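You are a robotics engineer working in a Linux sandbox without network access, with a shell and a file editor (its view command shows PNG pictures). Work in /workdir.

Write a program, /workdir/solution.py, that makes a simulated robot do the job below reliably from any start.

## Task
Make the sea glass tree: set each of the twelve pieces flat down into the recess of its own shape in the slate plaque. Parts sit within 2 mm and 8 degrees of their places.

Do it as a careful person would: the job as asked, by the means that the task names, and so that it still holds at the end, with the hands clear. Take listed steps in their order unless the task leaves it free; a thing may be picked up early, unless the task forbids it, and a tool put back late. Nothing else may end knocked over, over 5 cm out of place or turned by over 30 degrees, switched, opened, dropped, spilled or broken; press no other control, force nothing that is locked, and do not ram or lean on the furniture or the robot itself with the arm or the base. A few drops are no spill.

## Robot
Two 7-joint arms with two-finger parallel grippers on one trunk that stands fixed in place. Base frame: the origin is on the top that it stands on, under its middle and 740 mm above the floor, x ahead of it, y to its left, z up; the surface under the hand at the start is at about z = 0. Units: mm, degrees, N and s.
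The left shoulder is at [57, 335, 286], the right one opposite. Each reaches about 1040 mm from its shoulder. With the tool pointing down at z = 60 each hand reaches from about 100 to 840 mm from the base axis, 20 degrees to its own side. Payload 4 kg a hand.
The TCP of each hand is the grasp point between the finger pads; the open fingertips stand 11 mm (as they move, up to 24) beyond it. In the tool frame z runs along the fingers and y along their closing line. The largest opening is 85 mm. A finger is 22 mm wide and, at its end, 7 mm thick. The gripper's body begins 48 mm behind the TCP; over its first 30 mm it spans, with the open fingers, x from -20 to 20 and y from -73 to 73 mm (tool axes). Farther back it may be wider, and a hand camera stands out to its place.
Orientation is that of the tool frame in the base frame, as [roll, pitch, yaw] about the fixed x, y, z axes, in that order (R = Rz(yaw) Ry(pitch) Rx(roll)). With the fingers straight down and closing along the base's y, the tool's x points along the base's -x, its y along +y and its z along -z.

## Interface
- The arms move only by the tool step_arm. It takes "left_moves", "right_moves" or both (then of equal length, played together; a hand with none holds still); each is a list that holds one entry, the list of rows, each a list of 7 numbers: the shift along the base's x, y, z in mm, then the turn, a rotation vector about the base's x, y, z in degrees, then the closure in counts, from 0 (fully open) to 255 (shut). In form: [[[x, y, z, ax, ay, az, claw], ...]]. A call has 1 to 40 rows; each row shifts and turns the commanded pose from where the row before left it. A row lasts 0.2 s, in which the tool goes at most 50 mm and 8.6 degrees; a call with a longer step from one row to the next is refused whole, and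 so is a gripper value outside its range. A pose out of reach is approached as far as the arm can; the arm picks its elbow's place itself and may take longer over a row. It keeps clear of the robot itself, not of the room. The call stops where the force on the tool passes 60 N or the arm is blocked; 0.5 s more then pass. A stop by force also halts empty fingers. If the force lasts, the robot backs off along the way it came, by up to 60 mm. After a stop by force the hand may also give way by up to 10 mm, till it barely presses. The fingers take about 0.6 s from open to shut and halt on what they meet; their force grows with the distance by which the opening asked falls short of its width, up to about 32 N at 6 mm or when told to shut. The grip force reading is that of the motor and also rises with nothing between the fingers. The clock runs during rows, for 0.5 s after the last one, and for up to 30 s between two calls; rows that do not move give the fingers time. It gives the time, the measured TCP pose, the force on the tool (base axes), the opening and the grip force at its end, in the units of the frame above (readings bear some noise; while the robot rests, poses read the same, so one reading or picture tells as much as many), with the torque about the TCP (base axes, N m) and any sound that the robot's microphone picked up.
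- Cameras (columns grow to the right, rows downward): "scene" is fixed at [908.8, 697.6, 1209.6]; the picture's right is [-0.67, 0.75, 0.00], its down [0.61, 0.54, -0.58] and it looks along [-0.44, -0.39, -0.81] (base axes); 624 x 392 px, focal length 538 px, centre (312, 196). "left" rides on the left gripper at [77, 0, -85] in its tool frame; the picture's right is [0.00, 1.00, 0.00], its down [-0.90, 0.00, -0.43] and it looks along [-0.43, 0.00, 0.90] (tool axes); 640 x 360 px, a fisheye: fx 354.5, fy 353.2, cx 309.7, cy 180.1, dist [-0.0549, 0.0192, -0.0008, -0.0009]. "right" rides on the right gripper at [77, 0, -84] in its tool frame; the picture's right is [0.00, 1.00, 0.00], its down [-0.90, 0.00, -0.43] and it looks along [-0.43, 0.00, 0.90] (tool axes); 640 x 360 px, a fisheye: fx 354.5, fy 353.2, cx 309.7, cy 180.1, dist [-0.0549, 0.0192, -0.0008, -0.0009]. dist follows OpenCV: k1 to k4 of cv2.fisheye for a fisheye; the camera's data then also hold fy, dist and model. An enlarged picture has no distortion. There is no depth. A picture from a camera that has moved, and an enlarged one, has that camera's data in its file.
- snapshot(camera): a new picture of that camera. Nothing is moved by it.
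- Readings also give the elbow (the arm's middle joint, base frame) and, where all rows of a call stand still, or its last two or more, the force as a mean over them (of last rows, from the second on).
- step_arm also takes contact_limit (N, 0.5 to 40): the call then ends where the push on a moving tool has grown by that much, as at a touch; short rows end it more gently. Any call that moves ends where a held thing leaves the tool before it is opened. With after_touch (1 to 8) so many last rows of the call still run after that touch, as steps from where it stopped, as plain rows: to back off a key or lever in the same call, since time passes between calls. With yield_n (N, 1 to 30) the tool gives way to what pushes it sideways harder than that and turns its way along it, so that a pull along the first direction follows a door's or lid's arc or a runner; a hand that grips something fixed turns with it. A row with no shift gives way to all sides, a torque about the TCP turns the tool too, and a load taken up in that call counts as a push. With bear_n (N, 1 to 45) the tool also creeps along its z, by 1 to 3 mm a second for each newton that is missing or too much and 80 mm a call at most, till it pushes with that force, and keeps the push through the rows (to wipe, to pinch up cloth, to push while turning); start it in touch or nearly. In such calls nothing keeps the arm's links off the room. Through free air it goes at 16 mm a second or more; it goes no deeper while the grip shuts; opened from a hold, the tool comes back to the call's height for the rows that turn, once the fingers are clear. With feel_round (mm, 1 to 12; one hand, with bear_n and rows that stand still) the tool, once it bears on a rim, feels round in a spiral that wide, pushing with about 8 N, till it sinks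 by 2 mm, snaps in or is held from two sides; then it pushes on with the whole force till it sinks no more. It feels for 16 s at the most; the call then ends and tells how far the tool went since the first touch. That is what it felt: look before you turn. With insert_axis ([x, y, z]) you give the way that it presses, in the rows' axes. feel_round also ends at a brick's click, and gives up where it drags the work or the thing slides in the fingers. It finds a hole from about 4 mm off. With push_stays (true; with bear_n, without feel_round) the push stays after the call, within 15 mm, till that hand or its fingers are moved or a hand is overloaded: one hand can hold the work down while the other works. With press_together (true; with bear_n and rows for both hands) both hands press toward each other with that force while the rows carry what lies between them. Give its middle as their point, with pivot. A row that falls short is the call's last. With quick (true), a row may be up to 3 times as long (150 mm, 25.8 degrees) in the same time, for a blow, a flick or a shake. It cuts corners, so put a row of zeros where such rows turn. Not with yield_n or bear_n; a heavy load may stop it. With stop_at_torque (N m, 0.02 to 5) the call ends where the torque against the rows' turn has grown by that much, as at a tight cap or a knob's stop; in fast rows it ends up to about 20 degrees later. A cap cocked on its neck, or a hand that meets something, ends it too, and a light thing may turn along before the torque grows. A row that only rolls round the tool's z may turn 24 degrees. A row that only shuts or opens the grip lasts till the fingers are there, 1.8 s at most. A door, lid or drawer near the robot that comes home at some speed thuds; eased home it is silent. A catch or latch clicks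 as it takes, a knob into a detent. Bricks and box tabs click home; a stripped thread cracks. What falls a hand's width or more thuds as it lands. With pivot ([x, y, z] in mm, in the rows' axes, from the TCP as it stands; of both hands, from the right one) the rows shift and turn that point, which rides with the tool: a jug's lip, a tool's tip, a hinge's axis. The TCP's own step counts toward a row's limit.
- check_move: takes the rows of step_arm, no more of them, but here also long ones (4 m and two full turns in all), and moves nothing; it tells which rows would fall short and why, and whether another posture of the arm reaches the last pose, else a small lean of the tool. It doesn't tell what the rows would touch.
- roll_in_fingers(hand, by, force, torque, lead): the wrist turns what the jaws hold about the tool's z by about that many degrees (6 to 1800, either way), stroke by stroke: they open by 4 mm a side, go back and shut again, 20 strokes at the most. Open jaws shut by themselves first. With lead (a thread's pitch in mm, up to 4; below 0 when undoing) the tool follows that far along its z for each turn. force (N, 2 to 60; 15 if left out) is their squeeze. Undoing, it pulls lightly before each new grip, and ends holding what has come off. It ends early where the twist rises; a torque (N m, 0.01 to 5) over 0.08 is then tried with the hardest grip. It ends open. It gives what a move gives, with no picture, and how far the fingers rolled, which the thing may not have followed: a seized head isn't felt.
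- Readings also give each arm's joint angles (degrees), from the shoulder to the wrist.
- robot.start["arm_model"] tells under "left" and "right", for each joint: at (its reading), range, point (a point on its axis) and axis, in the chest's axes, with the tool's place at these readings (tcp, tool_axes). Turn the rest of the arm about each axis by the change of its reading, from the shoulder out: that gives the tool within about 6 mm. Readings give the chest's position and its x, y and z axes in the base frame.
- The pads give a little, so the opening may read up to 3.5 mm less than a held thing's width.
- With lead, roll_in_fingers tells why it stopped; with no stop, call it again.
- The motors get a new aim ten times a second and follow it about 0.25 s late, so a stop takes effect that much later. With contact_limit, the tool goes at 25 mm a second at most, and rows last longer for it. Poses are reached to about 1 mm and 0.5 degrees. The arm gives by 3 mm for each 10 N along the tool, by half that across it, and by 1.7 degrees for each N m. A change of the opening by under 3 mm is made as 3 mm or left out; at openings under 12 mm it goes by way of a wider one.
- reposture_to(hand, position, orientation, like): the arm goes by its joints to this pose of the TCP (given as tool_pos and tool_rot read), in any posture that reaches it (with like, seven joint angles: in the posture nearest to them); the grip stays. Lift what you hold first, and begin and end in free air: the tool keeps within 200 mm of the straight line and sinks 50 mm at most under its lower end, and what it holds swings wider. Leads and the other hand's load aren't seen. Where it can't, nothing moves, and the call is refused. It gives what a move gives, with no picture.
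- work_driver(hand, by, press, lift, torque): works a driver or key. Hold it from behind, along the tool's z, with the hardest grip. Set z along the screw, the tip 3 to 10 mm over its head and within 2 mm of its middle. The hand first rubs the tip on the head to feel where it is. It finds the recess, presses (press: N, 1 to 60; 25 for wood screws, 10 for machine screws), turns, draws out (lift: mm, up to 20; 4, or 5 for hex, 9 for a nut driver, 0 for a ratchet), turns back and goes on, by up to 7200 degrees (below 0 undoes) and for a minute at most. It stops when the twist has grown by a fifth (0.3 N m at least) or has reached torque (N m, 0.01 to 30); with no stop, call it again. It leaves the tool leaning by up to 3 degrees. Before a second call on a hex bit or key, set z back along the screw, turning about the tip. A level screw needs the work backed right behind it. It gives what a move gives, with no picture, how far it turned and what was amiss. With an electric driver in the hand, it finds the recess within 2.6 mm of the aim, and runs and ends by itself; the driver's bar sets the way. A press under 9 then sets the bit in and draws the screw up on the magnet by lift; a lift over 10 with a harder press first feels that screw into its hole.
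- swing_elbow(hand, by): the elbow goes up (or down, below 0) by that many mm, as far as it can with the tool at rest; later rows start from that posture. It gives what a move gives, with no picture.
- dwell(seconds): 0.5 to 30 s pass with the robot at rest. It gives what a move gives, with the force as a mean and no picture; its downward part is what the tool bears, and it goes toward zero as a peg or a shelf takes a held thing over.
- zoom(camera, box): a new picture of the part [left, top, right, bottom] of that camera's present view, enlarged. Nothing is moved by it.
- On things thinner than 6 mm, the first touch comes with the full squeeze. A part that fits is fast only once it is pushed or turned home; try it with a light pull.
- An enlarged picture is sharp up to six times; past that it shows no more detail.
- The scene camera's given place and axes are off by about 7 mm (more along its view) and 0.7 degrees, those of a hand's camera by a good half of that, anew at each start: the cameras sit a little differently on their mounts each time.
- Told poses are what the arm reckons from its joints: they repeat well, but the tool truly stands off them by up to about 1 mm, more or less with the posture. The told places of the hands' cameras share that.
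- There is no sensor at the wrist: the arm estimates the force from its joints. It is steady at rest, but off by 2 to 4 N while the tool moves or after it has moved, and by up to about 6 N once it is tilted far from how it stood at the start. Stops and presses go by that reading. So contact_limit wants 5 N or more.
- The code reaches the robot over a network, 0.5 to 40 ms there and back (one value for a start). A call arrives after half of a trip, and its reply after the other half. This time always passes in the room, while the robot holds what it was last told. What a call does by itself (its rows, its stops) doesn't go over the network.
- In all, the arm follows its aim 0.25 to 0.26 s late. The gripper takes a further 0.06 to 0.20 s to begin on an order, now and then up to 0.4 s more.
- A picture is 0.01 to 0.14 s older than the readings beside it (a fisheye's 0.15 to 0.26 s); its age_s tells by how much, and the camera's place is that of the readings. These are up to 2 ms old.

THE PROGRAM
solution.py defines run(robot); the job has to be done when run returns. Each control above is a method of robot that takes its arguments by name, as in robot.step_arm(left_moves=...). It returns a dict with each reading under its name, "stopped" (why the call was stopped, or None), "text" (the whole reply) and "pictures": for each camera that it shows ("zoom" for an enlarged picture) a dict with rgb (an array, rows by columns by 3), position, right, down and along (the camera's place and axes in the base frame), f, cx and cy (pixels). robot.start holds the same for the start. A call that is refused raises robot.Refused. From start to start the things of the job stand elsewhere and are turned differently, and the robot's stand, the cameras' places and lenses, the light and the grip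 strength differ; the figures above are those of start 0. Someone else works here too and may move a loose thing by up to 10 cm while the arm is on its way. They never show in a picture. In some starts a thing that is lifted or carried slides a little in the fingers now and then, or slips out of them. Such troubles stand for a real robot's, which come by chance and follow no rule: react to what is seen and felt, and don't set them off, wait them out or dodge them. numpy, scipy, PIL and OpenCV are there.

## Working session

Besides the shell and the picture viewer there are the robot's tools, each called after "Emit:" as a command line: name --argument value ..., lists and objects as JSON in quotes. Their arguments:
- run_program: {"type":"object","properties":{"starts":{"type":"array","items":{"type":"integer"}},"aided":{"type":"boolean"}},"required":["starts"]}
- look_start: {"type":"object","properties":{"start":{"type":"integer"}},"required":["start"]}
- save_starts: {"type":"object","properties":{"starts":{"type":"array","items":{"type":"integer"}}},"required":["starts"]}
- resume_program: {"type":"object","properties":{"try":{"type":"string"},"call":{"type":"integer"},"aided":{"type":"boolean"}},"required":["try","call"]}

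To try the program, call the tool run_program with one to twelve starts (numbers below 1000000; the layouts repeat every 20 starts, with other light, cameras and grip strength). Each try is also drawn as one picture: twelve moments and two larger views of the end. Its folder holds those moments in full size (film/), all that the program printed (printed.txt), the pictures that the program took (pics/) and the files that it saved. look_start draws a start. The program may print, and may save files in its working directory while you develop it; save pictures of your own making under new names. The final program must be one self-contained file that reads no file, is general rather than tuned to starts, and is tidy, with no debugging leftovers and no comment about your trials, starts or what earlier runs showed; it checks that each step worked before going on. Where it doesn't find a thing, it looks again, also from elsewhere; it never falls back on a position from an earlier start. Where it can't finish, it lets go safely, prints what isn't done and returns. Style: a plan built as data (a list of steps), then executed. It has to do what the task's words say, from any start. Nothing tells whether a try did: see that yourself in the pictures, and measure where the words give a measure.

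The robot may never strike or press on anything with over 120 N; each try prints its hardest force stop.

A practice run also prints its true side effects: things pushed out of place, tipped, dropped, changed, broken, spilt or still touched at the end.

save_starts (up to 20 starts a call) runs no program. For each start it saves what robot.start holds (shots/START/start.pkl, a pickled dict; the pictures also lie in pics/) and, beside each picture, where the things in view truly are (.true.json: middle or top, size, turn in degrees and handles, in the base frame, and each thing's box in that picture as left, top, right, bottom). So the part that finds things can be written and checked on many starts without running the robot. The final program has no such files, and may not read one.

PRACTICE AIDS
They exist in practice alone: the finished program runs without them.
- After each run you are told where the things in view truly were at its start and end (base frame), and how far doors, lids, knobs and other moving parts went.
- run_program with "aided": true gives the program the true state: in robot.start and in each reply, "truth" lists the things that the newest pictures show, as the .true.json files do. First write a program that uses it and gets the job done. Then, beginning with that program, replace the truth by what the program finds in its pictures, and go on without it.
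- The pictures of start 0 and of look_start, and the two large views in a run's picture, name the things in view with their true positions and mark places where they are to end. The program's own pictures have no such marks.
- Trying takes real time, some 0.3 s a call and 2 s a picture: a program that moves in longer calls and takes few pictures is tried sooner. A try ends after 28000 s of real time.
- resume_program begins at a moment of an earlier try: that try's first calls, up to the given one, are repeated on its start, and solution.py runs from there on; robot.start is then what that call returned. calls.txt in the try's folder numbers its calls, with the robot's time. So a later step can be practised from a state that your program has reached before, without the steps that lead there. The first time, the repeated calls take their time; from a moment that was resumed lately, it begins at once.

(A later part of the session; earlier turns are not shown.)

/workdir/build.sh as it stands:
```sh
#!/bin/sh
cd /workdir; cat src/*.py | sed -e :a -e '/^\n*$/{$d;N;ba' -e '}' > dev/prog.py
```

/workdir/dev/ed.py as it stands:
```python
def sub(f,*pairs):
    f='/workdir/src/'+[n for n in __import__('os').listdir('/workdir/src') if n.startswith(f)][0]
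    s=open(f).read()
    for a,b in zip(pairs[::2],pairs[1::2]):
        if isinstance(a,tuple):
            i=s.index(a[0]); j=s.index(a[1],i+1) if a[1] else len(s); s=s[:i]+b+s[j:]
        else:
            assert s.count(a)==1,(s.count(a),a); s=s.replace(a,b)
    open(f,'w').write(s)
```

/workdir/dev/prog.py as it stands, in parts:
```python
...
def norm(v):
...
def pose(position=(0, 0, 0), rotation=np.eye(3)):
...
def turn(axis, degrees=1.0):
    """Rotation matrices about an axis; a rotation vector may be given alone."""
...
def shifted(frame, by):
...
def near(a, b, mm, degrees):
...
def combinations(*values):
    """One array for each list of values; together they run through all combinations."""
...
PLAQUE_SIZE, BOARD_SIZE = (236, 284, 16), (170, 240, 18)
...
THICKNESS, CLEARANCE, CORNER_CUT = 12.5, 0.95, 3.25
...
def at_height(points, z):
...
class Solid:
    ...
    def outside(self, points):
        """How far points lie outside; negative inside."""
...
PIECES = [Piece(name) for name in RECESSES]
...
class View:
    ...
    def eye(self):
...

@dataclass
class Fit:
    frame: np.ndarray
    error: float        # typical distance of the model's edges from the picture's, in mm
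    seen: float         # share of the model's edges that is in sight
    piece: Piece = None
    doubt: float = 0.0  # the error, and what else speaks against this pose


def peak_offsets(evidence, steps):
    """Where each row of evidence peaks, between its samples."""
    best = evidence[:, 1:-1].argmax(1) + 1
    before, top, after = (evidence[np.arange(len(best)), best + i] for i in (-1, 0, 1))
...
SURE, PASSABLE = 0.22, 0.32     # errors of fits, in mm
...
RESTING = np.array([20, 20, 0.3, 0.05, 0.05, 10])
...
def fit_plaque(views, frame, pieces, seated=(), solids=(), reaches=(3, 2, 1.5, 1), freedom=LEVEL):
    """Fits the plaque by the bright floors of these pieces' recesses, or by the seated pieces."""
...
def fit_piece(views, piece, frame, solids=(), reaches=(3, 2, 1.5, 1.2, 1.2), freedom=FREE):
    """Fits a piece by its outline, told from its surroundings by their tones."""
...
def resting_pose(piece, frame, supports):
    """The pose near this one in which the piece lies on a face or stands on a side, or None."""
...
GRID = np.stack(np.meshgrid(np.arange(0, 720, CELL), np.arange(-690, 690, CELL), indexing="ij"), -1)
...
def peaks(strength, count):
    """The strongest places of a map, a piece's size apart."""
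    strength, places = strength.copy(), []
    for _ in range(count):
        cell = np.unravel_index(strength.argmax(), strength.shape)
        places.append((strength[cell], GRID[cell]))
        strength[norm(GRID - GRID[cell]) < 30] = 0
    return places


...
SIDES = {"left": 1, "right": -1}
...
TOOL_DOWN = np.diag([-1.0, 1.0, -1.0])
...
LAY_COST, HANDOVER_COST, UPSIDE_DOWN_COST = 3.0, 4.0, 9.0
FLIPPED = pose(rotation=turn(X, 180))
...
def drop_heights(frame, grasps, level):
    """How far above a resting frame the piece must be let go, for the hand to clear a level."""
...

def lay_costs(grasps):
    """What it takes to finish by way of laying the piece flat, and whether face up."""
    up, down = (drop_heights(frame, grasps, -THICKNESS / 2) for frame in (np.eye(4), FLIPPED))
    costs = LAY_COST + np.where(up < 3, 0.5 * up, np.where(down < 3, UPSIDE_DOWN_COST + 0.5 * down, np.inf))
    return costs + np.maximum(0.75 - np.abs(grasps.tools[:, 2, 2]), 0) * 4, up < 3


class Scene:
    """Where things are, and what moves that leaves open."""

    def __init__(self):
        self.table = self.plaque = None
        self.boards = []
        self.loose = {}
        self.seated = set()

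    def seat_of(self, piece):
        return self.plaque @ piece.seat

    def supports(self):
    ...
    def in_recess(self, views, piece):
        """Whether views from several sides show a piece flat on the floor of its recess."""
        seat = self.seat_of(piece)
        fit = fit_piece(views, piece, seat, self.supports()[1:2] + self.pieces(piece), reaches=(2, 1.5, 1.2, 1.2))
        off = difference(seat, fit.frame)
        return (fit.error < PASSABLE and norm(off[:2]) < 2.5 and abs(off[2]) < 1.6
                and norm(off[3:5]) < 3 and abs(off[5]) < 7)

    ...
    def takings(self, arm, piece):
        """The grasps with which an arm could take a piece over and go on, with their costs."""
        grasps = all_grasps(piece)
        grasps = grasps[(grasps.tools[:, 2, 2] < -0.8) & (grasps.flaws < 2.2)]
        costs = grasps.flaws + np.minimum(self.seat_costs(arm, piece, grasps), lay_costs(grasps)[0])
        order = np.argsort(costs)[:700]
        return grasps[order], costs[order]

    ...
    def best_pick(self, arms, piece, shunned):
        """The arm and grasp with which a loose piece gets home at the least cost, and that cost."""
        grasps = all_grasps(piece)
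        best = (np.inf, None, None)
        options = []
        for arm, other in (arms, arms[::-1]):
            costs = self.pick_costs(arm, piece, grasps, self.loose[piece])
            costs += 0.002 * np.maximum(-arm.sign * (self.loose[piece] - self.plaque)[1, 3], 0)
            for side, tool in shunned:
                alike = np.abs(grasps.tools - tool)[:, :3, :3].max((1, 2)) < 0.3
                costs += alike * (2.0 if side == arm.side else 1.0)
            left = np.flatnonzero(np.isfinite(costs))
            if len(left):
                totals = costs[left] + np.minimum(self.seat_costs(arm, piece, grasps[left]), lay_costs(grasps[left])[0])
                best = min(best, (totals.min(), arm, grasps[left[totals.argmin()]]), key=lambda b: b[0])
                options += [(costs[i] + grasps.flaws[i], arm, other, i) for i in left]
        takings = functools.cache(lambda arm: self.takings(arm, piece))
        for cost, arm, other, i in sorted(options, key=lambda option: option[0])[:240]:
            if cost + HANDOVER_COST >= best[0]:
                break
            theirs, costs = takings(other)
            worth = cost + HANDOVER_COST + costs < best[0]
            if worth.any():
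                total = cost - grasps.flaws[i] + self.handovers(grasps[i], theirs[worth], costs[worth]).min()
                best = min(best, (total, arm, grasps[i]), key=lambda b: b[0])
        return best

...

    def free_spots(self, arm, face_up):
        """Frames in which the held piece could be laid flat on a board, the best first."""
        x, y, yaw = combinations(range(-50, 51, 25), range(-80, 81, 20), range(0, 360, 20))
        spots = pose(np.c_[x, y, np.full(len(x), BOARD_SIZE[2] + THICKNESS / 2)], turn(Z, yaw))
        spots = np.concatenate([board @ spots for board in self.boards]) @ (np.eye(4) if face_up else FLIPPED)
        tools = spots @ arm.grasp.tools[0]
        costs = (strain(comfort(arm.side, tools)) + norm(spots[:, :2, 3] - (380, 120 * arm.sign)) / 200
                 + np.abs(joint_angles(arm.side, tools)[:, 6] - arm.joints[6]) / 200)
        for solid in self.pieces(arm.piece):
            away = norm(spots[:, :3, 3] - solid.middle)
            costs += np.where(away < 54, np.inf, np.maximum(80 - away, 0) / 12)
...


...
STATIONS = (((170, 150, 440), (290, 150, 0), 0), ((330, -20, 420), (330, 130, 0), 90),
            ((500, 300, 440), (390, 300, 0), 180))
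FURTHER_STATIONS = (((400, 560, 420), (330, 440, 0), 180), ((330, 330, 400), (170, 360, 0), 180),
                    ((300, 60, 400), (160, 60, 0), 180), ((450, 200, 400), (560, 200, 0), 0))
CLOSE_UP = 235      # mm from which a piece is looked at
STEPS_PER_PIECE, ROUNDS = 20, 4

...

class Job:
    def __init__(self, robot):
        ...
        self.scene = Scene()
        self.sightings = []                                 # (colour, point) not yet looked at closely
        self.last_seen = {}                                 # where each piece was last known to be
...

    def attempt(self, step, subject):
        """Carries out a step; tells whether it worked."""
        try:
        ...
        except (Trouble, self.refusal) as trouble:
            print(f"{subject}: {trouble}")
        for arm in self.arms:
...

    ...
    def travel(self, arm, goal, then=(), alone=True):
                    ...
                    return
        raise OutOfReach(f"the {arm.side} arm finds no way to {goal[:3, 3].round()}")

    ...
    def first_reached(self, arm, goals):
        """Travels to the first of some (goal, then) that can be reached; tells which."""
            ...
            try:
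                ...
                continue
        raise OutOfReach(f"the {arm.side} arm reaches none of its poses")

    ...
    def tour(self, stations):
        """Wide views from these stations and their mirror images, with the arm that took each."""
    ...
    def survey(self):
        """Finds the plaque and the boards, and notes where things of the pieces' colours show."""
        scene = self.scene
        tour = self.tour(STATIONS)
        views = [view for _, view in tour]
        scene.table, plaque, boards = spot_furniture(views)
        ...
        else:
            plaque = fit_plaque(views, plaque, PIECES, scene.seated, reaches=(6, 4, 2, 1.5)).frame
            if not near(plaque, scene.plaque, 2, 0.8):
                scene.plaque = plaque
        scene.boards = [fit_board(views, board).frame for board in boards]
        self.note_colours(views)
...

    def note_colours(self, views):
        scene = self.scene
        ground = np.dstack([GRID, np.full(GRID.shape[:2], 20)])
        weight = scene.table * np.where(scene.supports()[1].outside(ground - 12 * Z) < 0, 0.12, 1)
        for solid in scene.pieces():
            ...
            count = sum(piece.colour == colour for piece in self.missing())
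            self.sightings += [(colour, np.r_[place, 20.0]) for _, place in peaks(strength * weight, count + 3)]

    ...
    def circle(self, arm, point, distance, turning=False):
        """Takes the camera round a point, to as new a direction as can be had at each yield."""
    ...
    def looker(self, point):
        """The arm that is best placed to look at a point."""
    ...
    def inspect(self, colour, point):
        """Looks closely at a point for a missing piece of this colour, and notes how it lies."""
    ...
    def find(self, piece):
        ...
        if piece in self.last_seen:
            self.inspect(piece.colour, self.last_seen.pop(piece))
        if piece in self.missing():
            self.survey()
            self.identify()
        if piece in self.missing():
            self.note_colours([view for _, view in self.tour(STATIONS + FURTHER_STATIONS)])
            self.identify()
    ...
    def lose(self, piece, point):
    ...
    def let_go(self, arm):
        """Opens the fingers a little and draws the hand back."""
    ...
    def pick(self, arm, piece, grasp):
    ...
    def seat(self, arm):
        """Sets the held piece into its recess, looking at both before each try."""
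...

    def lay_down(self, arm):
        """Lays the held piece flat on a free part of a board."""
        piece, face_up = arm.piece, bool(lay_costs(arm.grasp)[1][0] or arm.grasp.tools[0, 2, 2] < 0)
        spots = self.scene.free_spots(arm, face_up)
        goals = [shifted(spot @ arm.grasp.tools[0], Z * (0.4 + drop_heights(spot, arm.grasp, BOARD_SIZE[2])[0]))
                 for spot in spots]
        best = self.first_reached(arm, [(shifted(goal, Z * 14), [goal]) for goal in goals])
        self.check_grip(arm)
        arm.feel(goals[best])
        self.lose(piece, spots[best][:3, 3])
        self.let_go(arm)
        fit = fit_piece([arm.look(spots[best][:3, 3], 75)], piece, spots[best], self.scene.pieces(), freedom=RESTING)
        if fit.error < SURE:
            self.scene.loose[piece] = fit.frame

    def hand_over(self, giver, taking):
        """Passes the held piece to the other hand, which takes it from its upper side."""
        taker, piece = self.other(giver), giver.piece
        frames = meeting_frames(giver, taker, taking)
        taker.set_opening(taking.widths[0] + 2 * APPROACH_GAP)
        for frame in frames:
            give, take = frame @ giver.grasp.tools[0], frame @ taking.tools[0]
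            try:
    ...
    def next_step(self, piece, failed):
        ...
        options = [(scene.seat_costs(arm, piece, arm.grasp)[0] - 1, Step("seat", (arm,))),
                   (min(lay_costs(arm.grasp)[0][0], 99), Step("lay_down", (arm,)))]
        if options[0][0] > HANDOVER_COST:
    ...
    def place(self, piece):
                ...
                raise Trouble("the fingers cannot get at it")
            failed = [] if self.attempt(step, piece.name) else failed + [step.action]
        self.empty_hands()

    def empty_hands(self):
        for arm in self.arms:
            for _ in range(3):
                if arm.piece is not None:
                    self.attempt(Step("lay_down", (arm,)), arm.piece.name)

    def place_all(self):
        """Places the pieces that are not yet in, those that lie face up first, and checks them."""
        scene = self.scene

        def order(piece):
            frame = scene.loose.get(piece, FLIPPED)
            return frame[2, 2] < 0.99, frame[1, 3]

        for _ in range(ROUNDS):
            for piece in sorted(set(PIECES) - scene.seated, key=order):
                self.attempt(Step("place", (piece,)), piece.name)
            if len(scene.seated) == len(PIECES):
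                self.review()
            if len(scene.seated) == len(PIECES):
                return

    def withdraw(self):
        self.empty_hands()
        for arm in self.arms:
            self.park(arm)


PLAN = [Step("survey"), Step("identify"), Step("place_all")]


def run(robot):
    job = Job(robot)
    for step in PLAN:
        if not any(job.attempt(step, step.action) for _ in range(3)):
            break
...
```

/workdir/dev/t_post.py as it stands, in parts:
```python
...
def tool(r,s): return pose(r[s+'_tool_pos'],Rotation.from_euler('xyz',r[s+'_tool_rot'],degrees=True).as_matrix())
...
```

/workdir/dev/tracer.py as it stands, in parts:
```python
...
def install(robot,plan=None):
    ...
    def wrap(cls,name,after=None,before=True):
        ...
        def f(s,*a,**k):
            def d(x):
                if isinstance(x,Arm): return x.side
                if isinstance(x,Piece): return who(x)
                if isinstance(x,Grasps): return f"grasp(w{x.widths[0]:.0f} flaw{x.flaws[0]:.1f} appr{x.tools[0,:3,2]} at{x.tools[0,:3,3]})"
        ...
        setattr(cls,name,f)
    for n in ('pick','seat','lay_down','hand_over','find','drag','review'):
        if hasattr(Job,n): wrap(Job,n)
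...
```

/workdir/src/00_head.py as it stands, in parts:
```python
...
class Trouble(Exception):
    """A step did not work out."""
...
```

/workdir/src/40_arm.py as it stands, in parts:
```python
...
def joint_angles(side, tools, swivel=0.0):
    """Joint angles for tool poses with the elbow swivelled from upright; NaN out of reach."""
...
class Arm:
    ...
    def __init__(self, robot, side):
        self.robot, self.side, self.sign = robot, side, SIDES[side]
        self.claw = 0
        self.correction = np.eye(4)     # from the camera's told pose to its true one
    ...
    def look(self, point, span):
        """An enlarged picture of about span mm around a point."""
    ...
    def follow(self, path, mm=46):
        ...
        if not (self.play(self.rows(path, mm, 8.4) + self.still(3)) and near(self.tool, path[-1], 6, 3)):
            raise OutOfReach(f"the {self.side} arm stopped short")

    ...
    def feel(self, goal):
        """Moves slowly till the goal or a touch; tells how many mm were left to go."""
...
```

View /workdir/pics/a.png

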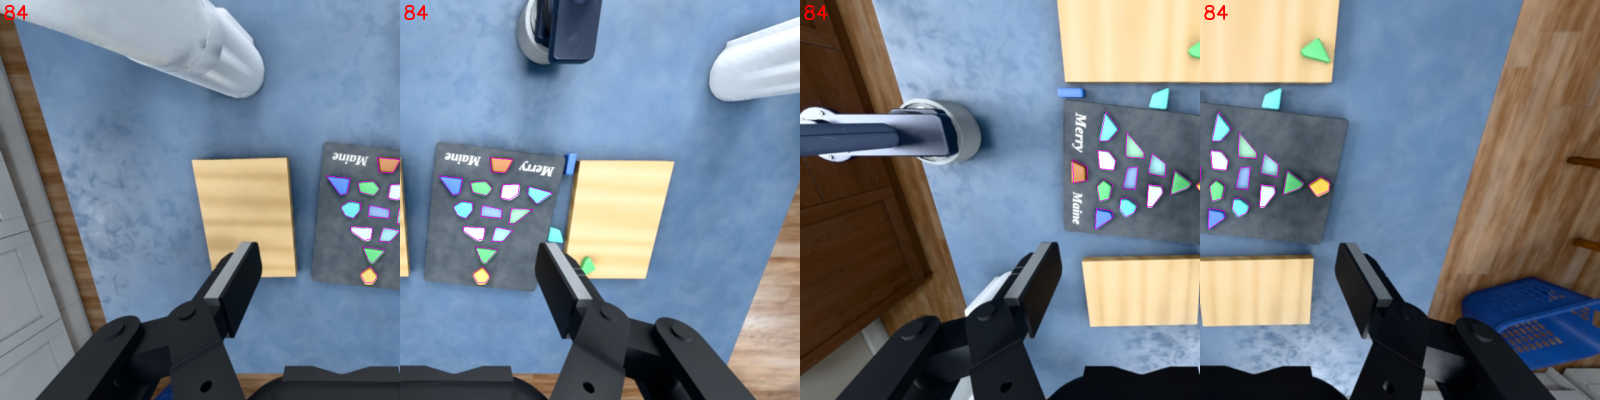

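```bash
cd /workdir/dev; cat > e7.py <<'E'
from ed import sub
sub('60','norm(off[3:5]) < 3 and','norm(off[3:5]) < 4 and',
('def lay_costs(','class Scene'),'''def lay_costs(grasps):
    """What it takes to finish by way of laying the piece flat, face up or else face down."""
    up, down = (drop_heights(frame, grasps, -THICKNESS / 2) for frame in (np.eye(4), FLIPPED))
    costs = np.where(up < 3, 0.5 * up, np.where(down < 3, UPSIDE_DOWN_COST + 0.5 * down, np.inf))
    return LAY_COST + costs + np.maximum(0.75 - np.abs(grasps.tools[:, 2, 2]), 0) * 4


def laying_frame(piece, grasp):
    """How a held piece is let go over the origin: face up, face down, or else as it hangs."""
    for rotation in (np.eye(3), FLIPPED[:3, :3], TOOL_DOWN @ grasp.tools[0, :3, :3].T):
        frame = pose(-Z * (piece.skin @ rotation[2]).min(), rotation)
        drop = drop_heights(frame, grasp, 0)[0]
        if drop < 3:
            break
    return shifted(frame, Z * drop)


''',
'lay_costs(grasps)[0])','lay_costs(grasps))','lay_costs(grasps[left])[0])','lay_costs(grasps[left]))',
('    def free_spots(','        tools = spots @'),'''    def free_spots(self, arm):
        """Frames in which the held piece could be let go on a board, the best first."""
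        x, y, yaw = combinations(range(-50, 51, 25), range(-80, 81, 20), range(0, 360, 20))
        spots = pose(at_height(np.c_[x, y], BOARD_SIZE[2]), turn(Z, yaw))
        spots = np.concatenate([board @ spots for board in self.boards]) @ laying_frame(arm.piece, arm.grasp)
''',
'''+ np.abs(joint_angles(arm.side, tools)[:, 6] - arm.joints[6]) / 200)''','''+ np.nan_to_num(np.abs(joint_angles(arm.side, tools)[:, 6] - arm.joints[6])) / 200)''')
sub('70',
('@dataclass\nclass Step','class Job'),'''@dataclass
class Step:
    """A method of the job, and what it is called with."""
    action: str
    arguments: tuple = ()

    def __str__(self):
        names = [argument.name for argument in self.arguments if isinstance(argument, (Arm, Piece))]
        return self.action.replace("_", " ") + (f" ({', '.join(names)})" if names else "")


''',
'def attempt(self, step, subject):','def attempt(self, step):',
'print(f"{subject}: {trouble}")','print(f"{step}: {trouble}")',
'''        self.sightings = []                                 #''','''        self.reviewed = False                               # all pieces were seen in their recesses
        self.sightings = []                                 #''',
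('        else:\n            plaque = fit_plaque(views, plaque','        scene.boards ='),'''        else:
            self.relocate(plaque)
''',
'''    def note_colours(self, views):
        scene = self.scene
''','''    def relocate(self, plaque):
        """Measures the plaque again from close by, and notes its place if it has moved."""
        scene, middle = self.scene, plaque[:3, 3]
        arm = self.looker(middle)
        views = [arm.look(middle, 270) for _ in zip(range(3), self.circle(arm, middle, 315))]
        fit = fit_plaque(views, plaque, PIECES, scene.seated, reaches=(8, 5, 3, 2, 1.5))
        if fit.seen > 0.4 and not near(fit.frame, scene.plaque, 1.5, 0.6):
            scene.plaque = fit.frame

    def note_colours(self, views, wary=True):
        """Notes where the missing pieces' colours show; if wary, not in the tinted recesses."""
        scene = self.scene
''',
'''np.where(scene.supports()[1].outside(ground - 12 * Z) < 0, 0.12, 1)''','''np.where(wary & (scene.supports()[1].outside(ground) < 0), 0.12, 1)''',
'''ground = np.dstack([GRID, np.full(GRID.shape[:2], 20)])''','''ground = np.dstack([GRID, np.zeros(GRID.shape[:2])])''',
'''            self.sightings += [(colour, np.r_[place, 20.0]) for _, place in peaks(strength * weight, count + 3)]''',
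'''            places = peaks(strength * weight, count + (3 if wary else 7))
            self.sightings += [(colour, np.r_[place, 20.0]) for place in places]''',
'self.tour(STATIONS + FURTHER_STATIONS)])','self.tour(STATIONS + FURTHER_STATIONS)], wary=False)',
'''        scene = self.scene
        arm = self.looker(scene.plaque[:3, 3])
''','''        scene = self.scene
        arm = self.looker(scene.plaque[:3, 3])
''',
'''                self.inspect(piece.colour, self.last_seen.pop(piece))

    # ---''','''                self.inspect(piece.colour, self.last_seen.pop(piece))
        self.reviewed = len(scene.seated) == len(PIECES)

    # ---''',
'''                self.survey()
                raise Trouble("the plaque has moved")''','''                self.empty_hands()
                self.survey()
                raise Trouble("the plaque is not seen where it was")''',
('    def lay_down(','    def hand_over('),'''    def lay_down(self, arm):
        """Lays the held piece on a free part of a board."""
        piece, spots = arm.piece, self.scene.free_spots(arm)
        goals = [shifted(spot @ arm.grasp.tools[0], 0.4 * Z) for spot in spots]
        best = self.first_reached(arm, [(shifted(goal, 14 * Z), [goal]) for goal in goals])
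        arm.feel(goals[best])
        self.lose(piece, spots[best][:3, 3])
        self.let_go(arm)
        resting = resting_pose(piece, spots[best], self.scene.supports())
        if resting is not None:
            view = arm.look(resting[:3, 3], 75)
            fit = fit_piece([view], piece, resting, self.scene.pieces(), freedom=RESTING)
            if fit.error < SURE:
                self.scene.loose[piece] = fit.frame

    def lower(self, arm):
        """Lowers the held piece right where it is till it touches, and lets go."""
        arm.feel(shifted(arm.tool, -Z * arm.tool[2, 3]))
        self.lose(arm.piece, arm.tool[:3, 3])
        self.let_go(arm)

''',
'min(lay_costs(arm.grasp)[0][0], 99)','min(lay_costs(arm.grasp)[0], 30)',
'self.attempt(step, piece.name)','self.attempt(step)',
('    def empty_hands(',None),'''    def empty_hands(self):
        for arm in self.arms:
            for action in ("lay_down", "lay_down", "lower"):
                if arm.piece is not None:
                    self.attempt(Step(action, (arm,)))

    def plan(self):
        """The steps that are still to do; the pieces that lie face up go first."""
        scene = self.scene
        if not scene.boards:
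            return [Step("survey"), Step("identify")]

        def order(piece):
            frame = scene.loose.get(piece, FLIPPED)
            return frame[2, 2] < 0.99, frame[1, 3]

        pieces = sorted((piece for piece in PIECES if piece not in scene.seated), key=order)
        return [Step("place", (piece,)) for piece in pieces] + [Step("review")] * (not self.reviewed)


def run(robot):
    job = Job(robot)
    for _ in range(ROUNDS):
        for step in job.plan():
            job.attempt(step)
    for step in [Step("empty_hands")] + [Step("park", (arm,)) for arm in job.arms]:
        job.attempt(step)
    undone = [piece.name for piece in PIECES if piece not in job.scene.seated]
    if undone:
        print("Not in its recess: " + ", ".join(undone))
    elif not job.reviewed:
        print("All twelve pieces were set in, but the last check of them is not done.")
    else:
        print("All twelve pieces sit in their recesses.")
''','STEPS_PER_PIECE, ROUNDS = 20, 4','STEPS_PER_PIECE, ROUNDS = 20, 6')
sub('40','''        self.robot, self.side, self.sign = robot, side, SIDES[side]
''','''        self.robot, self.side, self.sign, self.name = robot, side, SIDES[side], side + " arm"
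''','f"the {self.side} arm stopped short"','f"the {self.name} stopped short"')
sub('70','f"the {arm.side} arm finds no','f"the {arm.name} finds no','f"the {arm.side} arm reaches none','f"the {arm.name} reaches none')
sub('35','places.append((strength[cell], GRID[cell]))','places.append(GRID[cell])')
E
python3 e7.py; ../build.sh; python3 -c "import prog"; sed -i "s/'drag','review'/'drag','review','lower','relocate'/" tracer.py; sed -i "s/if isinstance(x,Piece): return who(x)/if isinstance(x,Piece): return who(x)\n                if isinstance(x,np.ndarray) and x.ndim==2: return fr(x)/" tracer.py
cat >> tv.py <<'E'
E
cat > tq.sh <<'E'
#!/bin/sh
python3 /workdir/dev/tv.py "$@" | sed -E 's/( x)+/ x/g; s/REFUSED reposture_to it found no way there; nothing moved/NOWAY/g; s/ the force on the tool changed by as/touch/g' | grep -v -E '^#[0-9]+@[0-9]+ [LR]pick(\([0-9.]+\))? (hand_over |lay_down [LR]pick(\([0-9.]+\))? )?seat( review)?$' | cut -c1-${W:-420}
E
chmod +x tq.sh
```

```text
(no output)
```

Emit:
run_program --starts '[1,2,4,5,9,10]' --aided true

```text
start 1: the program ran to its end; ended at 1240 s after 1419 calls; force stops 0; side effects: none; picture: runs/016_start1/film.png
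truly, at the start (base frame, mm): slate plaque middle [269.0, -45.0, 8.0], turned 90.0 degrees; sea glass piece middle [208.0, -210.0, 25.0], turned 120.0 degrees; sea glass piece middle [426.0, -271.0, 7.0], turned 170.0 degrees; sea glass piece middle [237.0, 108.0, 13.0], turned 1.0 degrees; sea glass piece middle [339.0, -312.0, 25.0], turned -155.0 degrees; sea glass piece middle [165.0, 83.0, 7.0], turned 49.0 degrees; sea glass piece middle [170.0, 194.0, 25.0], turned 30.0 degrees; sea glass piece middle [364.0, 338.0, 7.0], turned 36.0 degrees; sea glass piece middle [449.0, 217.0, 7.0], turned -73.0 degrees; sea glass piece middle [147.0, -332.0, 18.0], turned -64.0 degrees; sea glass piece middle [334.0, -254.0, 25.0], turned -139.0 degrees; sea glass piece middle [114.0, -215.0, 7.0], turned -140.0 degrees; sea glass piece middle [410.0, 111.0, 7.0], turned -135.0 degrees; second glass board middle [280.0, 210.0, 9.0], turned 90.0 degrees; first glass board middle [275.0, -272.0, 9.0], turned 90.0 degrees
truly, at the end (base frame, mm): slate plaque middle [269.0, -45.0, 8.0], turned 90.0 degrees; sea glass piece middle [155.0, -45.0, 18.0], turned 90.0 degrees; sea glass piece middle [200.0, -46.0, 18.0], turned 90.0 degrees; sea glass piece middle [248.0, -72.0, 18.0], turned 91.0 degrees; sea glass piece middle [247.0, -16.0, 18.0], turned 90.0 degrees; sea glass piece middle [290.0, -101.0, 18.0], turned 90.0 degrees; sea glass piece middle [293.0, -45.0, 18.0], turned 89.0 degrees; sea glass piece middle [292.0, 10.0, 18.0], turned 90.0 degrees; sea glass piece middle [335.0, -127.0, 18.0], turned 90.0 degrees; sea glass piece middle [337.0, -73.0, 18.0], turned 90.0 degrees; sea glass piece middle [338.0, -17.0, 18.0], turned 89.0 degrees; sea glass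 piece middle [334.0, 39.0, 18.0], turned 89.0 degrees; sea glass piece middle [383.0, -46.0, 18.0], turned 90.0 degrees
seat (right arm): it has slipped out of the fingers
seat (right arm): the right arm stopped short
pick (right arm, white block): the right arm stopped short
pick (right arm, white block): the right arm stopped short
hand over (right arm): the hands find no way to meet
hand over (right arm): the hands find no way to meet
lay down (right arm): the right arm reaches none of its poses
lay down (right arm): the right arm reaches none of its poses
lay down (right arm): the right arm reaches none of its poses
All twelve pieces sit in their recesses.
TRUTH bad [] [1.4 1. ]
calls 1418 sim 1240s real 1783s

start 2: the program ran to its end; ended at 677 s after 496 calls; force stops 0; side effects: none; picture: runs/016_start2/film.png
truly, at the start (base frame, mm): slate plaque middle [253.0, 52.0, 8.0], turned -87.0 degrees; sea glass piece middle [318.0, -196.0, 25.0], turned -9.0 degrees; sea glass piece middle [435.0, -205.0, 25.0], turned 140.0 degrees; sea glass piece middle [323.0, 287.0, 25.0], turned 162.0 degrees; sea glass piece middle [284.0, -279.0, 22.0], turned 69.0 degrees; sea glass piece middle [258.0, 309.0, 25.0], turned -65.0 degrees; sea glass piece middle [344.0, 234.0, 17.0], turned -81.0 degrees; sea glass piece middle [405.0, 417.0, 25.0], turned -54.0 degrees; sea glass piece middle [498.0, 316.0, 7.0], turned 99.0 degrees; sea glass piece middle [327.0, -137.0, 25.0], turned -162.0 degrees; sea glass piece middle [374.0, -75.0, 11.0], turned 20.0 degrees; sea glass piece middle [241.0, -175.0, 25.0], turned -169.0 degrees; sea glass piece middle [323.0, 373.0, 25.0], turned -35.0 degrees; first glass board middle [330.0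, -180.0, 9.0], turned 90.0 degrees; second glass board middle [315.0, 326.0, 9.0], turned 101.0 degrees
truly, at the end (base frame, mm): slate plaque middle [253.0, 52.0, 8.0], turned -87.0 degrees; sea glass piece middle [367.0, 57.0, 18.0], turned -88.0 degrees; sea glass piece middle [320.0, 55.0, 18.0], turned -87.0 degrees; sea glass piece middle [273.0, 80.0, 18.0], turned -87.0 degrees; sea glass piece middle [277.0, 24.0, 18.0], turned -87.0 degrees; sea glass piece middle [229.0, 107.0, 18.0], turned -87.0 degrees; sea glass piece middle [228.0, 50.0, 18.0], turned -87.0 degrees; sea glass piece middle [234.0, -5.0, 18.0], turned -87.0 degrees; sea glass piece middle [182.0, 130.0, 18.0], turned -87.0 degrees; sea glass piece middle [184.0, 75.0, 18.0], turned -87.0 degrees; sea glass piece middle [185.0, 22.0, 18.0], turned -88.0 degrees; sea glass piece middle [191.0, -36.0, 18.0], turned -88.0 degrees; sea glass piece middle [139.0, 47.0, 18.0], turned -87.0 degrees; second glass board middle [315.0, 326.0, 9.0], turned 101.0 degrees
All twelve pieces sit in their recesses.
TRUTH bad [] [1.3 1. ]
calls 495 sim 677s real 858s

start 4: the program ran to its end; ended at 897 s after 675 calls; force stops 0; side effects: none; picture: runs/016_start4/film.png
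truly, at the start (base frame, mm): slate plaque middle [265.0, 15.0, 8.0], turned 90.0 degrees; sea glass piece middle [286.0, -134.0, 7.0], turned 117.0 degrees; sea glass piece middle [383.0, -366.0, 15.0], turned -2.0 degrees; sea glass piece middle [379.0, 217.0, 11.0], turned 158.0 degrees; sea glass piece middle [258.0, -305.0, 25.0], turned -94.0 degrees; sea glass piece middle [259.0, 262.0, 25.0], turned -13.0 degrees; sea glass piece middle [225.0, 332.0, 25.0], turned 7.0 degrees; sea glass piece middle [369.0, 347.0, 25.0], turned -156.0 degrees; sea glass piece middle [366.0, 423.0, 7.0], turned -88.0 degrees; sea glass piece middle [179.0, -272.0, 25.0], turned -114.0 degrees; sea glass piece middle [257.0, -252.0, 25.0], turned -97.0 degrees; sea glass piece middle [189.0, -173.0, 25.0], turned -65.0 degrees; sea glass piece middle [149.0, 322.0, 25.0], turned 63.0 degrees; first glass board middle [284.0, -247.0, 9.0], turned 84.0 degrees; second glass board middle [261.0, 302.0, 9.0], turned 98.0 degrees
truly, at the end (base frame, mm): slate plaque middle [265.0, 15.0, 8.0], turned 90.0 degrees; sea glass piece middle [150.0, 15.0, 18.0], turned 90.0 degrees; sea glass piece middle [197.0, 14.0, 18.0], turned 92.0 degrees; sea glass piece middle [243.0, -13.0, 18.0], turned 90.0 degrees; sea glass piece middle [242.0, 45.0, 18.0], turned 89.0 degrees; sea glass piece middle [286.0, -41.0, 18.0], turned 90.0 degrees; sea glass piece middle [289.0, 15.0, 18.0], turned 90.0 degrees; sea glass piece middle [288.0, 71.0, 18.0], turned 90.0 degrees; sea glass piece middle [331.0, -67.0, 18.0], turned 90.0 degrees; sea glass piece middle [333.0, -12.0, 18.0], turned 90.0 degrees; sea glass piece middle [334.0, 42.0, 18.0], turned 90.0 degrees; sea glass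 piece middle [332.0, 100.0, 18.0], turned 90.0 degrees; sea glass piece middle [379.0, 14.0, 18.0], turned 90.0 degrees; second glass board middle [261.0, 302.0, 9.0], turned 98.0 degrees
hand over (right arm): the other hand does not see it clearly
hand over (right arm): the other hand does not see it clearly
hand over (right arm): the other hand does not see it clearly
hand over (right arm): the other hand does not see it clearly
seat (right arm): it has slipped out of the fingers
All twelve pieces sit in their recesses.
TRUTH bad [] [1.2 2. ]
calls 674 sim 896s real 1176s

start 5: the program ran to its end; ended at 788 s after 574 calls; force stops 0; side effects: none; picture: runs/016_start5/film.png
truly, at the start (base frame, mm): slate plaque middle [309.0, -104.0, 8.0], turned 88.0 degrees; sea glass piece middle [389.0, -372.0, 25.0], turned -116.0 degrees; sea glass piece middle [484.0, -389.0, 7.0], turned 84.0 degrees; sea glass piece middle [191.0, 102.0, 7.0], turned 62.0 degrees; sea glass piece middle [331.0, -371.0, 25.0], turned 83.0 degrees; sea glass piece middle [178.0, 154.0, 7.0], turned 133.0 degrees; sea glass piece middle [278.0, 157.0, 25.0], turned -41.0 degrees; sea glass piece middle [427.0, 267.0, 7.0], turned -88.0 degrees; sea glass piece middle [427.0, 156.0, 25.0], turned 142.0 degrees; sea glass piece middle [267.0, -383.0, 25.0], turned -40.0 degrees; sea glass piece middle [371.0, -287.0, 25.0], turned -105.0 degrees; sea glass piece middle [274.0, -273.0, 25.0], turned 113.0 degrees; sea glass piece middle [288.0, 36.0, 7.0], turned -48.0 degrees; second glass board middle [330.0, 160.0, 9.0], turned 90.0 degrees; first glass board middle [333.0, -333.0, 9.0], turned 87.0 degrees
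truly, at the end (base frame, mm): slate plaque middle [309.0, -104.0, 8.0], turned 88.0 degrees; sea glass piece middle [195.0, -100.0, 18.0], turned 88.0 degrees; sea glass piece middle [242.0, -102.0, 18.0], turned 88.0 degrees; sea glass piece middle [286.0, -130.0, 18.0], turned 88.0 degrees; sea glass piece middle [287.0, -74.0, 18.0], turned 90.0 degrees; sea glass piece middle [329.0, -160.0, 18.0], turned 88.0 degrees; sea glass piece middle [333.0, -104.0, 18.0], turned 88.0 degrees; sea glass piece middle [334.0, -48.0, 18.0], turned 88.0 degrees; sea glass piece middle [373.0, -187.0, 18.0], turned 89.0 degrees; sea glass piece middle [377.0, -132.0, 18.0], turned 88.0 degrees; sea glass piece middle [379.0, -78.0, 18.0], turned 88.0 degrees; sea glass piece middle [378.0, -21.0, 18.0], turned 88.0 degrees; sea glass piece middle [423.0, -109.0, 18.0], turned 88.0 degrees; first glass board middle [333.0, -333.0, 9.0], turned 87.0 degrees
pick (right arm, green pentagon): it no longer lies as it did
All twelve pieces sit in their recesses.
TRUTH bad [] [1.7 2. ]
calls 573 sim 788s real 997s

start 9: the program ran to its end; ended at 1179 s after 984 calls; force stops 0; side effects: none; picture: runs/016_start9/film.png
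truly, at the start (base frame, mm): slate plaque middle [265.0, 15.0, 8.0], turned 90.0 degrees; sea glass piece middle [366.0, -197.0, 25.0], turned -101.0 degrees; sea glass piece middle [358.0, -370.0, 7.0], turned -112.0 degrees; sea glass piece middle [233.0, 188.0, 25.0], turned 161.0 degrees; sea glass piece middle [171.0, -342.0, 12.0], turned -13.0 degrees; sea glass piece middle [139.0, 175.0, 7.0], turned -6.0 degrees; sea glass piece middle [309.0, 160.0, 8.0], turned -14.0 degrees; sea glass piece middle [431.0, 347.0, 7.0], turned -141.0 degrees; sea glass piece middle [410.0, 260.0, 18.0], turned -11.0 degrees; sea glass piece middle [220.0, -303.0, 25.0], turned -55.0 degrees; sea glass piece middle [333.0, -279.0, 25.0], turned -145.0 degrees; sea glass piece middle [203.0, -163.0, 25.0], turned -67.0 degrees; sea glass piece middle [338.0, 294.0, 25.0], turned -33.0 degrees; first glass board middle [279.0, -248.0, 9.0], turned 85.0 degrees; second glass board middle [280.0, 260.0, 9.0], turned 90.0 degrees
truly, at the end (base frame, mm): slate plaque middle [265.0, 15.0, 8.0], turned 90.0 degrees; sea glass piece middle [152.0, 15.0, 18.0], turned 89.0 degrees; sea glass piece middle [197.0, 15.0, 18.0], turned 90.0 degrees; sea glass piece middle [243.0, -12.0, 18.0], turned 91.0 degrees; sea glass piece middle [171.0, -342.0, 12.0], turned -13.0 degrees; sea glass piece middle [287.0, -40.0, 18.0], turned 90.0 degrees; sea glass piece middle [289.0, 14.0, 18.0], turned 90.0 degrees; sea glass piece middle [288.0, 71.0, 18.0], turned 90.0 degrees; sea glass piece middle [331.0, -67.0, 18.0], turned 90.0 degrees; sea glass piece middle [333.0, -12.0, 18.0], turned 90.0 degrees; sea glass piece middle [334.0, 42.0, 18.0], turned 89.0 degrees; sea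 glass piece middle [332.0, 99.0, 18.0], turned 90.0 degrees; sea glass piece middle [378.0, 14.0, 18.0], turned 90.0 degrees
pick (right arm, brown trunk): it no longer lies as it did
drag (left arm, white wedge): the left arm finds no way to [ 169. -341.   94.]
drag (left arm, white wedge): the left arm finds no way to [ 169. -341.   94.]
drag (left arm, white wedge): the left arm finds no way to [ 169. -341.   94.]
drag (left arm, white wedge): the left arm finds no way to [ 169. -341.   94.]
drag (left arm, white wedge): the left arm finds no way to [ 169. -341.   94.]
drag (left arm, white wedge): the left arm finds no way to [ 169. -341.   94.]
drag (left arm, white wedge): the left arm finds no way to [ 169. -341.   94.]
drag (left arm, white wedge): the left arm finds no way to [ 169. -341.   94.]
drag (left arm, white wedge): the left arm finds no way to [ 169. -341.   94.]
drag (left arm, white wedge): the left arm finds no way to [ 169. -341.   94.]
drag (left arm, white wedge): the left arm finds no way to [ 169. -341.   94.]
drag (left arm, white wedge): the left arm finds no way to [ 169. -341.   94.]
drag (left arm, white wedge): the left arm finds no way to [ 169. -341.   94.]
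drag (left arm, white wedge): the left arm finds no way to [ 169. -341.   94.]
drag (left arm, white wedge): the left arm finds no way to [ 169. -341.   94.]
drag (left arm, white wedge): the left arm finds no way to [ 169. -341.   94.]
drag (left arm, white wedge): the left arm finds no way to [ 169. -341.   94.]
drag (left arm, white wedge): the left arm finds no way to [ 169. -341.   94.]
drag (left arm, white wedge): the left arm finds no way to [ 169. -341.   94.]
drag (left arm, white wedge): the left arm finds no way to [ 169. -341.   94.]
Not in its recess: white wedge
TRUTH bad [(3, [171.0, -342.0, 12.0], -13.0, 90)] [1.2 1. ]
calls 983 sim 1178s real 1724s

start 10: the program ran to its end; ended at 724 s after 515 calls; force stops 0; side effects: none; picture: runs/016_start10/film.png
truly, at the start (base frame, mm): slate plaque middle [310.0, -53.0, 8.0], turned 86.0 degrees; sea glass piece middle [436.0, -248.0, 25.0], turned -113.0 degrees; sea glass piece middle [438.0, -331.0, 25.0], turned -147.0 degrees; sea glass piece middle [260.0, 158.0, 25.0], turned 32.0 degrees; sea glass piece middle [302.0, -312.0, 25.0], turned -155.0 degrees; sea glass piece middle [340.0, 105.0, 15.0], turned -114.0 degrees; sea glass piece middle [273.0, 257.0, 25.0], turned -127.0 degrees; sea glass piece middle [463.0, 164.0, 7.0], turned 68.0 degrees; sea glass piece middle [412.0, 191.0, 25.0], turned -11.0 degrees; sea glass piece middle [165.0, -302.0, 7.0], turned 128.0 degrees; sea glass piece middle [372.0, -236.0, 25.0], turned 54.0 degrees; sea glass piece middle [296.0, -388.0, 7.0], turned -178.0 degrees; sea glass piece middle [195.0, 249.0, 16.0], turned 80.0 degrees; second glass board middle [328.0, 210.0, 9.0], turned 82.0 degrees; first glass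 board middle [330.0, -280.0, 9.0], turned 90.0 degrees
truly, at the end (base frame, mm): slate plaque middle [310.0, -53.0, 8.0], turned 86.0 degrees; sea glass piece middle [196.0, -44.0, 18.0], turned 86.0 degrees; sea glass piece middle [243.0, -48.0, 18.0], turned 86.0 degrees; sea glass piece middle [287.0, -79.0, 18.0], turned 86.0 degrees; sea glass piece middle [290.0, -21.0, 18.0], turned 86.0 degrees; sea glass piece middle [328.0, -110.0, 18.0], turned 86.0 degrees; sea glass piece middle [335.0, -54.0, 18.0], turned 85.0 degrees; sea glass piece middle [336.0, 1.0, 18.0], turned 87.0 degrees; sea glass piece middle [371.0, -138.0, 18.0], turned 87.0 degrees; sea glass piece middle [377.0, -83.0, 18.0], turned 87.0 degrees; sea glass piece middle [380.0, -30.0, 18.0], turned 86.0 degrees; sea glass piece middle [382.0, 28.0, 18.0], turned 86.0 degrees; sea glass piece middle [424.0, -61.0, 18.0], turned 86.0 degrees; first glass board middle [330.0, -280.0, 9.0], turned 90.0 degrees
All twelve pieces sit in their recesses.
TRUTH bad [] [2. 1.]
calls 514 sim 724s real 902s
```

```bash
cd /workdir; W=700 dev/tq.sh 016_start1/ 016_start4 016_start5 2>/dev/null | head -20; W=330 dev/tq.sh 016_start1 016_start2 016_start9 | head -40
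```

```text
== 016_start4
 survey x
#3@166 Lpick seat [184:touch] left4.4 [189:touch] left3.9 [195:touch] left2.9 [201:touch] left2.5 left1.8
#1@364 Rpick(1.4) fit81(pick e0.26 0.4mm 0.1d) hand_over fit83(meas e0.23 0.5mm 1.5d) fit90(meas e0.15 1.0mm 5.8d) fit92(meas e0.18 2.9mm 6.1d) fit94(meas e0.15 2.1mm 15.1d) fit99(hand e0.59 0.6mm 0.1d) !![384:the other hand does not see it clearly] hand_over fit101(hand e0.48 1.1mm 0.1d) !![394:the other hand does not see it clearly] hand_over fit103(hand e0.56 1.9mm 0.1d) !![404:the other hand does not see it clearly] hand_over fit105(hand e0.56 1.7mm 0.1d) !![414:the other hand does not see it clearly] lay_down [419:touch] left7.9 fit106(lay_ e0.2 3.7mm 0.9d)
#2@460 Rpick(0.8) seat [470: the held thing left the tool; the c] !![470:it has slipped out of the fingers] find rec117:aqu3:none survey plq118(err0 e0.43 0.8mm 0.1d) reposture Lpick seat review
#1@591 Rpick hand_over fit139(hand e0.26 0.2mm 0.5d) seat review
TRUTH [] [1.2 2. ] end t896
== 016_start5
 survey x
#9@231 Rpick fit45(pick e0.48 1.5mm 4.3d) !![234:it no longer lies as it did] find rec46:gre3:none survey Lpick seat
#4@481 Rpick(0.9) reposture hand_over seat review reposture
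TRUTH [] [1.7 2. ] end t788
== 016_start1
 survey reposture reposture
#3@170 Rpick x seat [181: the held thing left the tool; the c] !![181:it has slipped out of the fingers] find rec30:whi3:0.50 survey reposture Rpick hand_over seat
#1@276 Rpick seat !![292:the right arm stopped short] !![292:the right arm stopped short] find
#9@303 Lpick seat [322:touch] left1.5
#8@425 Rpick(1.1) [436: the held thing left the tool; the c] !![436:the right arm stopped short] find rec77:whi3:0.49 rec78:whi4:0.51 survey plq79(err0 e0.37 1.8mm 0.1d) Rpick(0.7) !![504:the right arm stopped short] hand_over x !![616:the hands find no way to meet] hand_over x !![728:the hands find no way to meet] lay_down x !!
#2@1227 drag [1233:touch] left3.4 find Rpick(0.8) hand_over fit102(hand e0.23 0.5mm 0.3d) seat review
#8@1325 find Lpick(1.2) hand_over fit121(meas e0.14 0.3mm 4.3d) seat fit124(meas e0.16 3.3mm 3.7d) left1.6 review
TRUTH [] [1.4 1. ] end t1240
== 016_start10
 survey reposture reposture
#7@319 Lpick seat [336:touch]
TRUTH [] [2. 1.] end t724
== 016_start2
 survey reposture reposture
#5@420 Lpick reposture seat [443:touch] review reposture
TRUTH [] [1.3 1. ] end t677
== 016_start9
 survey reposture reposture
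#10@229 Lpick reposture seat
#11@291 Rpick fit58(pick e0.48 2.1mm 0.5d) !![294:it no longer lies as it did] find rec59:bro3:0.46 rec60:bro4:0.49 survey plq61(err0 e0.34 1.8mm 0.0d) Rpick seat
#3@433 drag [435:NOWAY] x reposture x !![443:the left arm finds no way to [ 169. -341. 94.]] drag x [448:NOWAY] x reposture x !![456:the left arm finds no way to [ 169. -341. 94.]] drag x [461:NOWAY] x reposture x !![469:the left arm finds no way to [ 169. -341. 94.]] drag x [474:NOWAY] x reposture x !![482:the left arm finds no
#5@482 drag [490:touch] left3.4 find rec81:blu3:0.26 rec82:blu4:0.23 drag left3.6 find rec85:blu3:0.26 rec86:blu4:0.24 rec87:blu5:0.23 Lpick(1.9) lay_down Lpick seat
#3@633 drag [635:NOWAY] x reposture x !![642:the left arm finds no way to [ 169. -341. 94.]] drag x [647:NOWAY] x reposture x !![655:the left arm finds no way to [ 169. -341. 94.]] drag x [660:NOWAY] x reposture x !![668:the left arm finds no way to [ 169. -341. 94.]] drag x [673:NOWAY] x reposture x !![681:the left arm finds no
```

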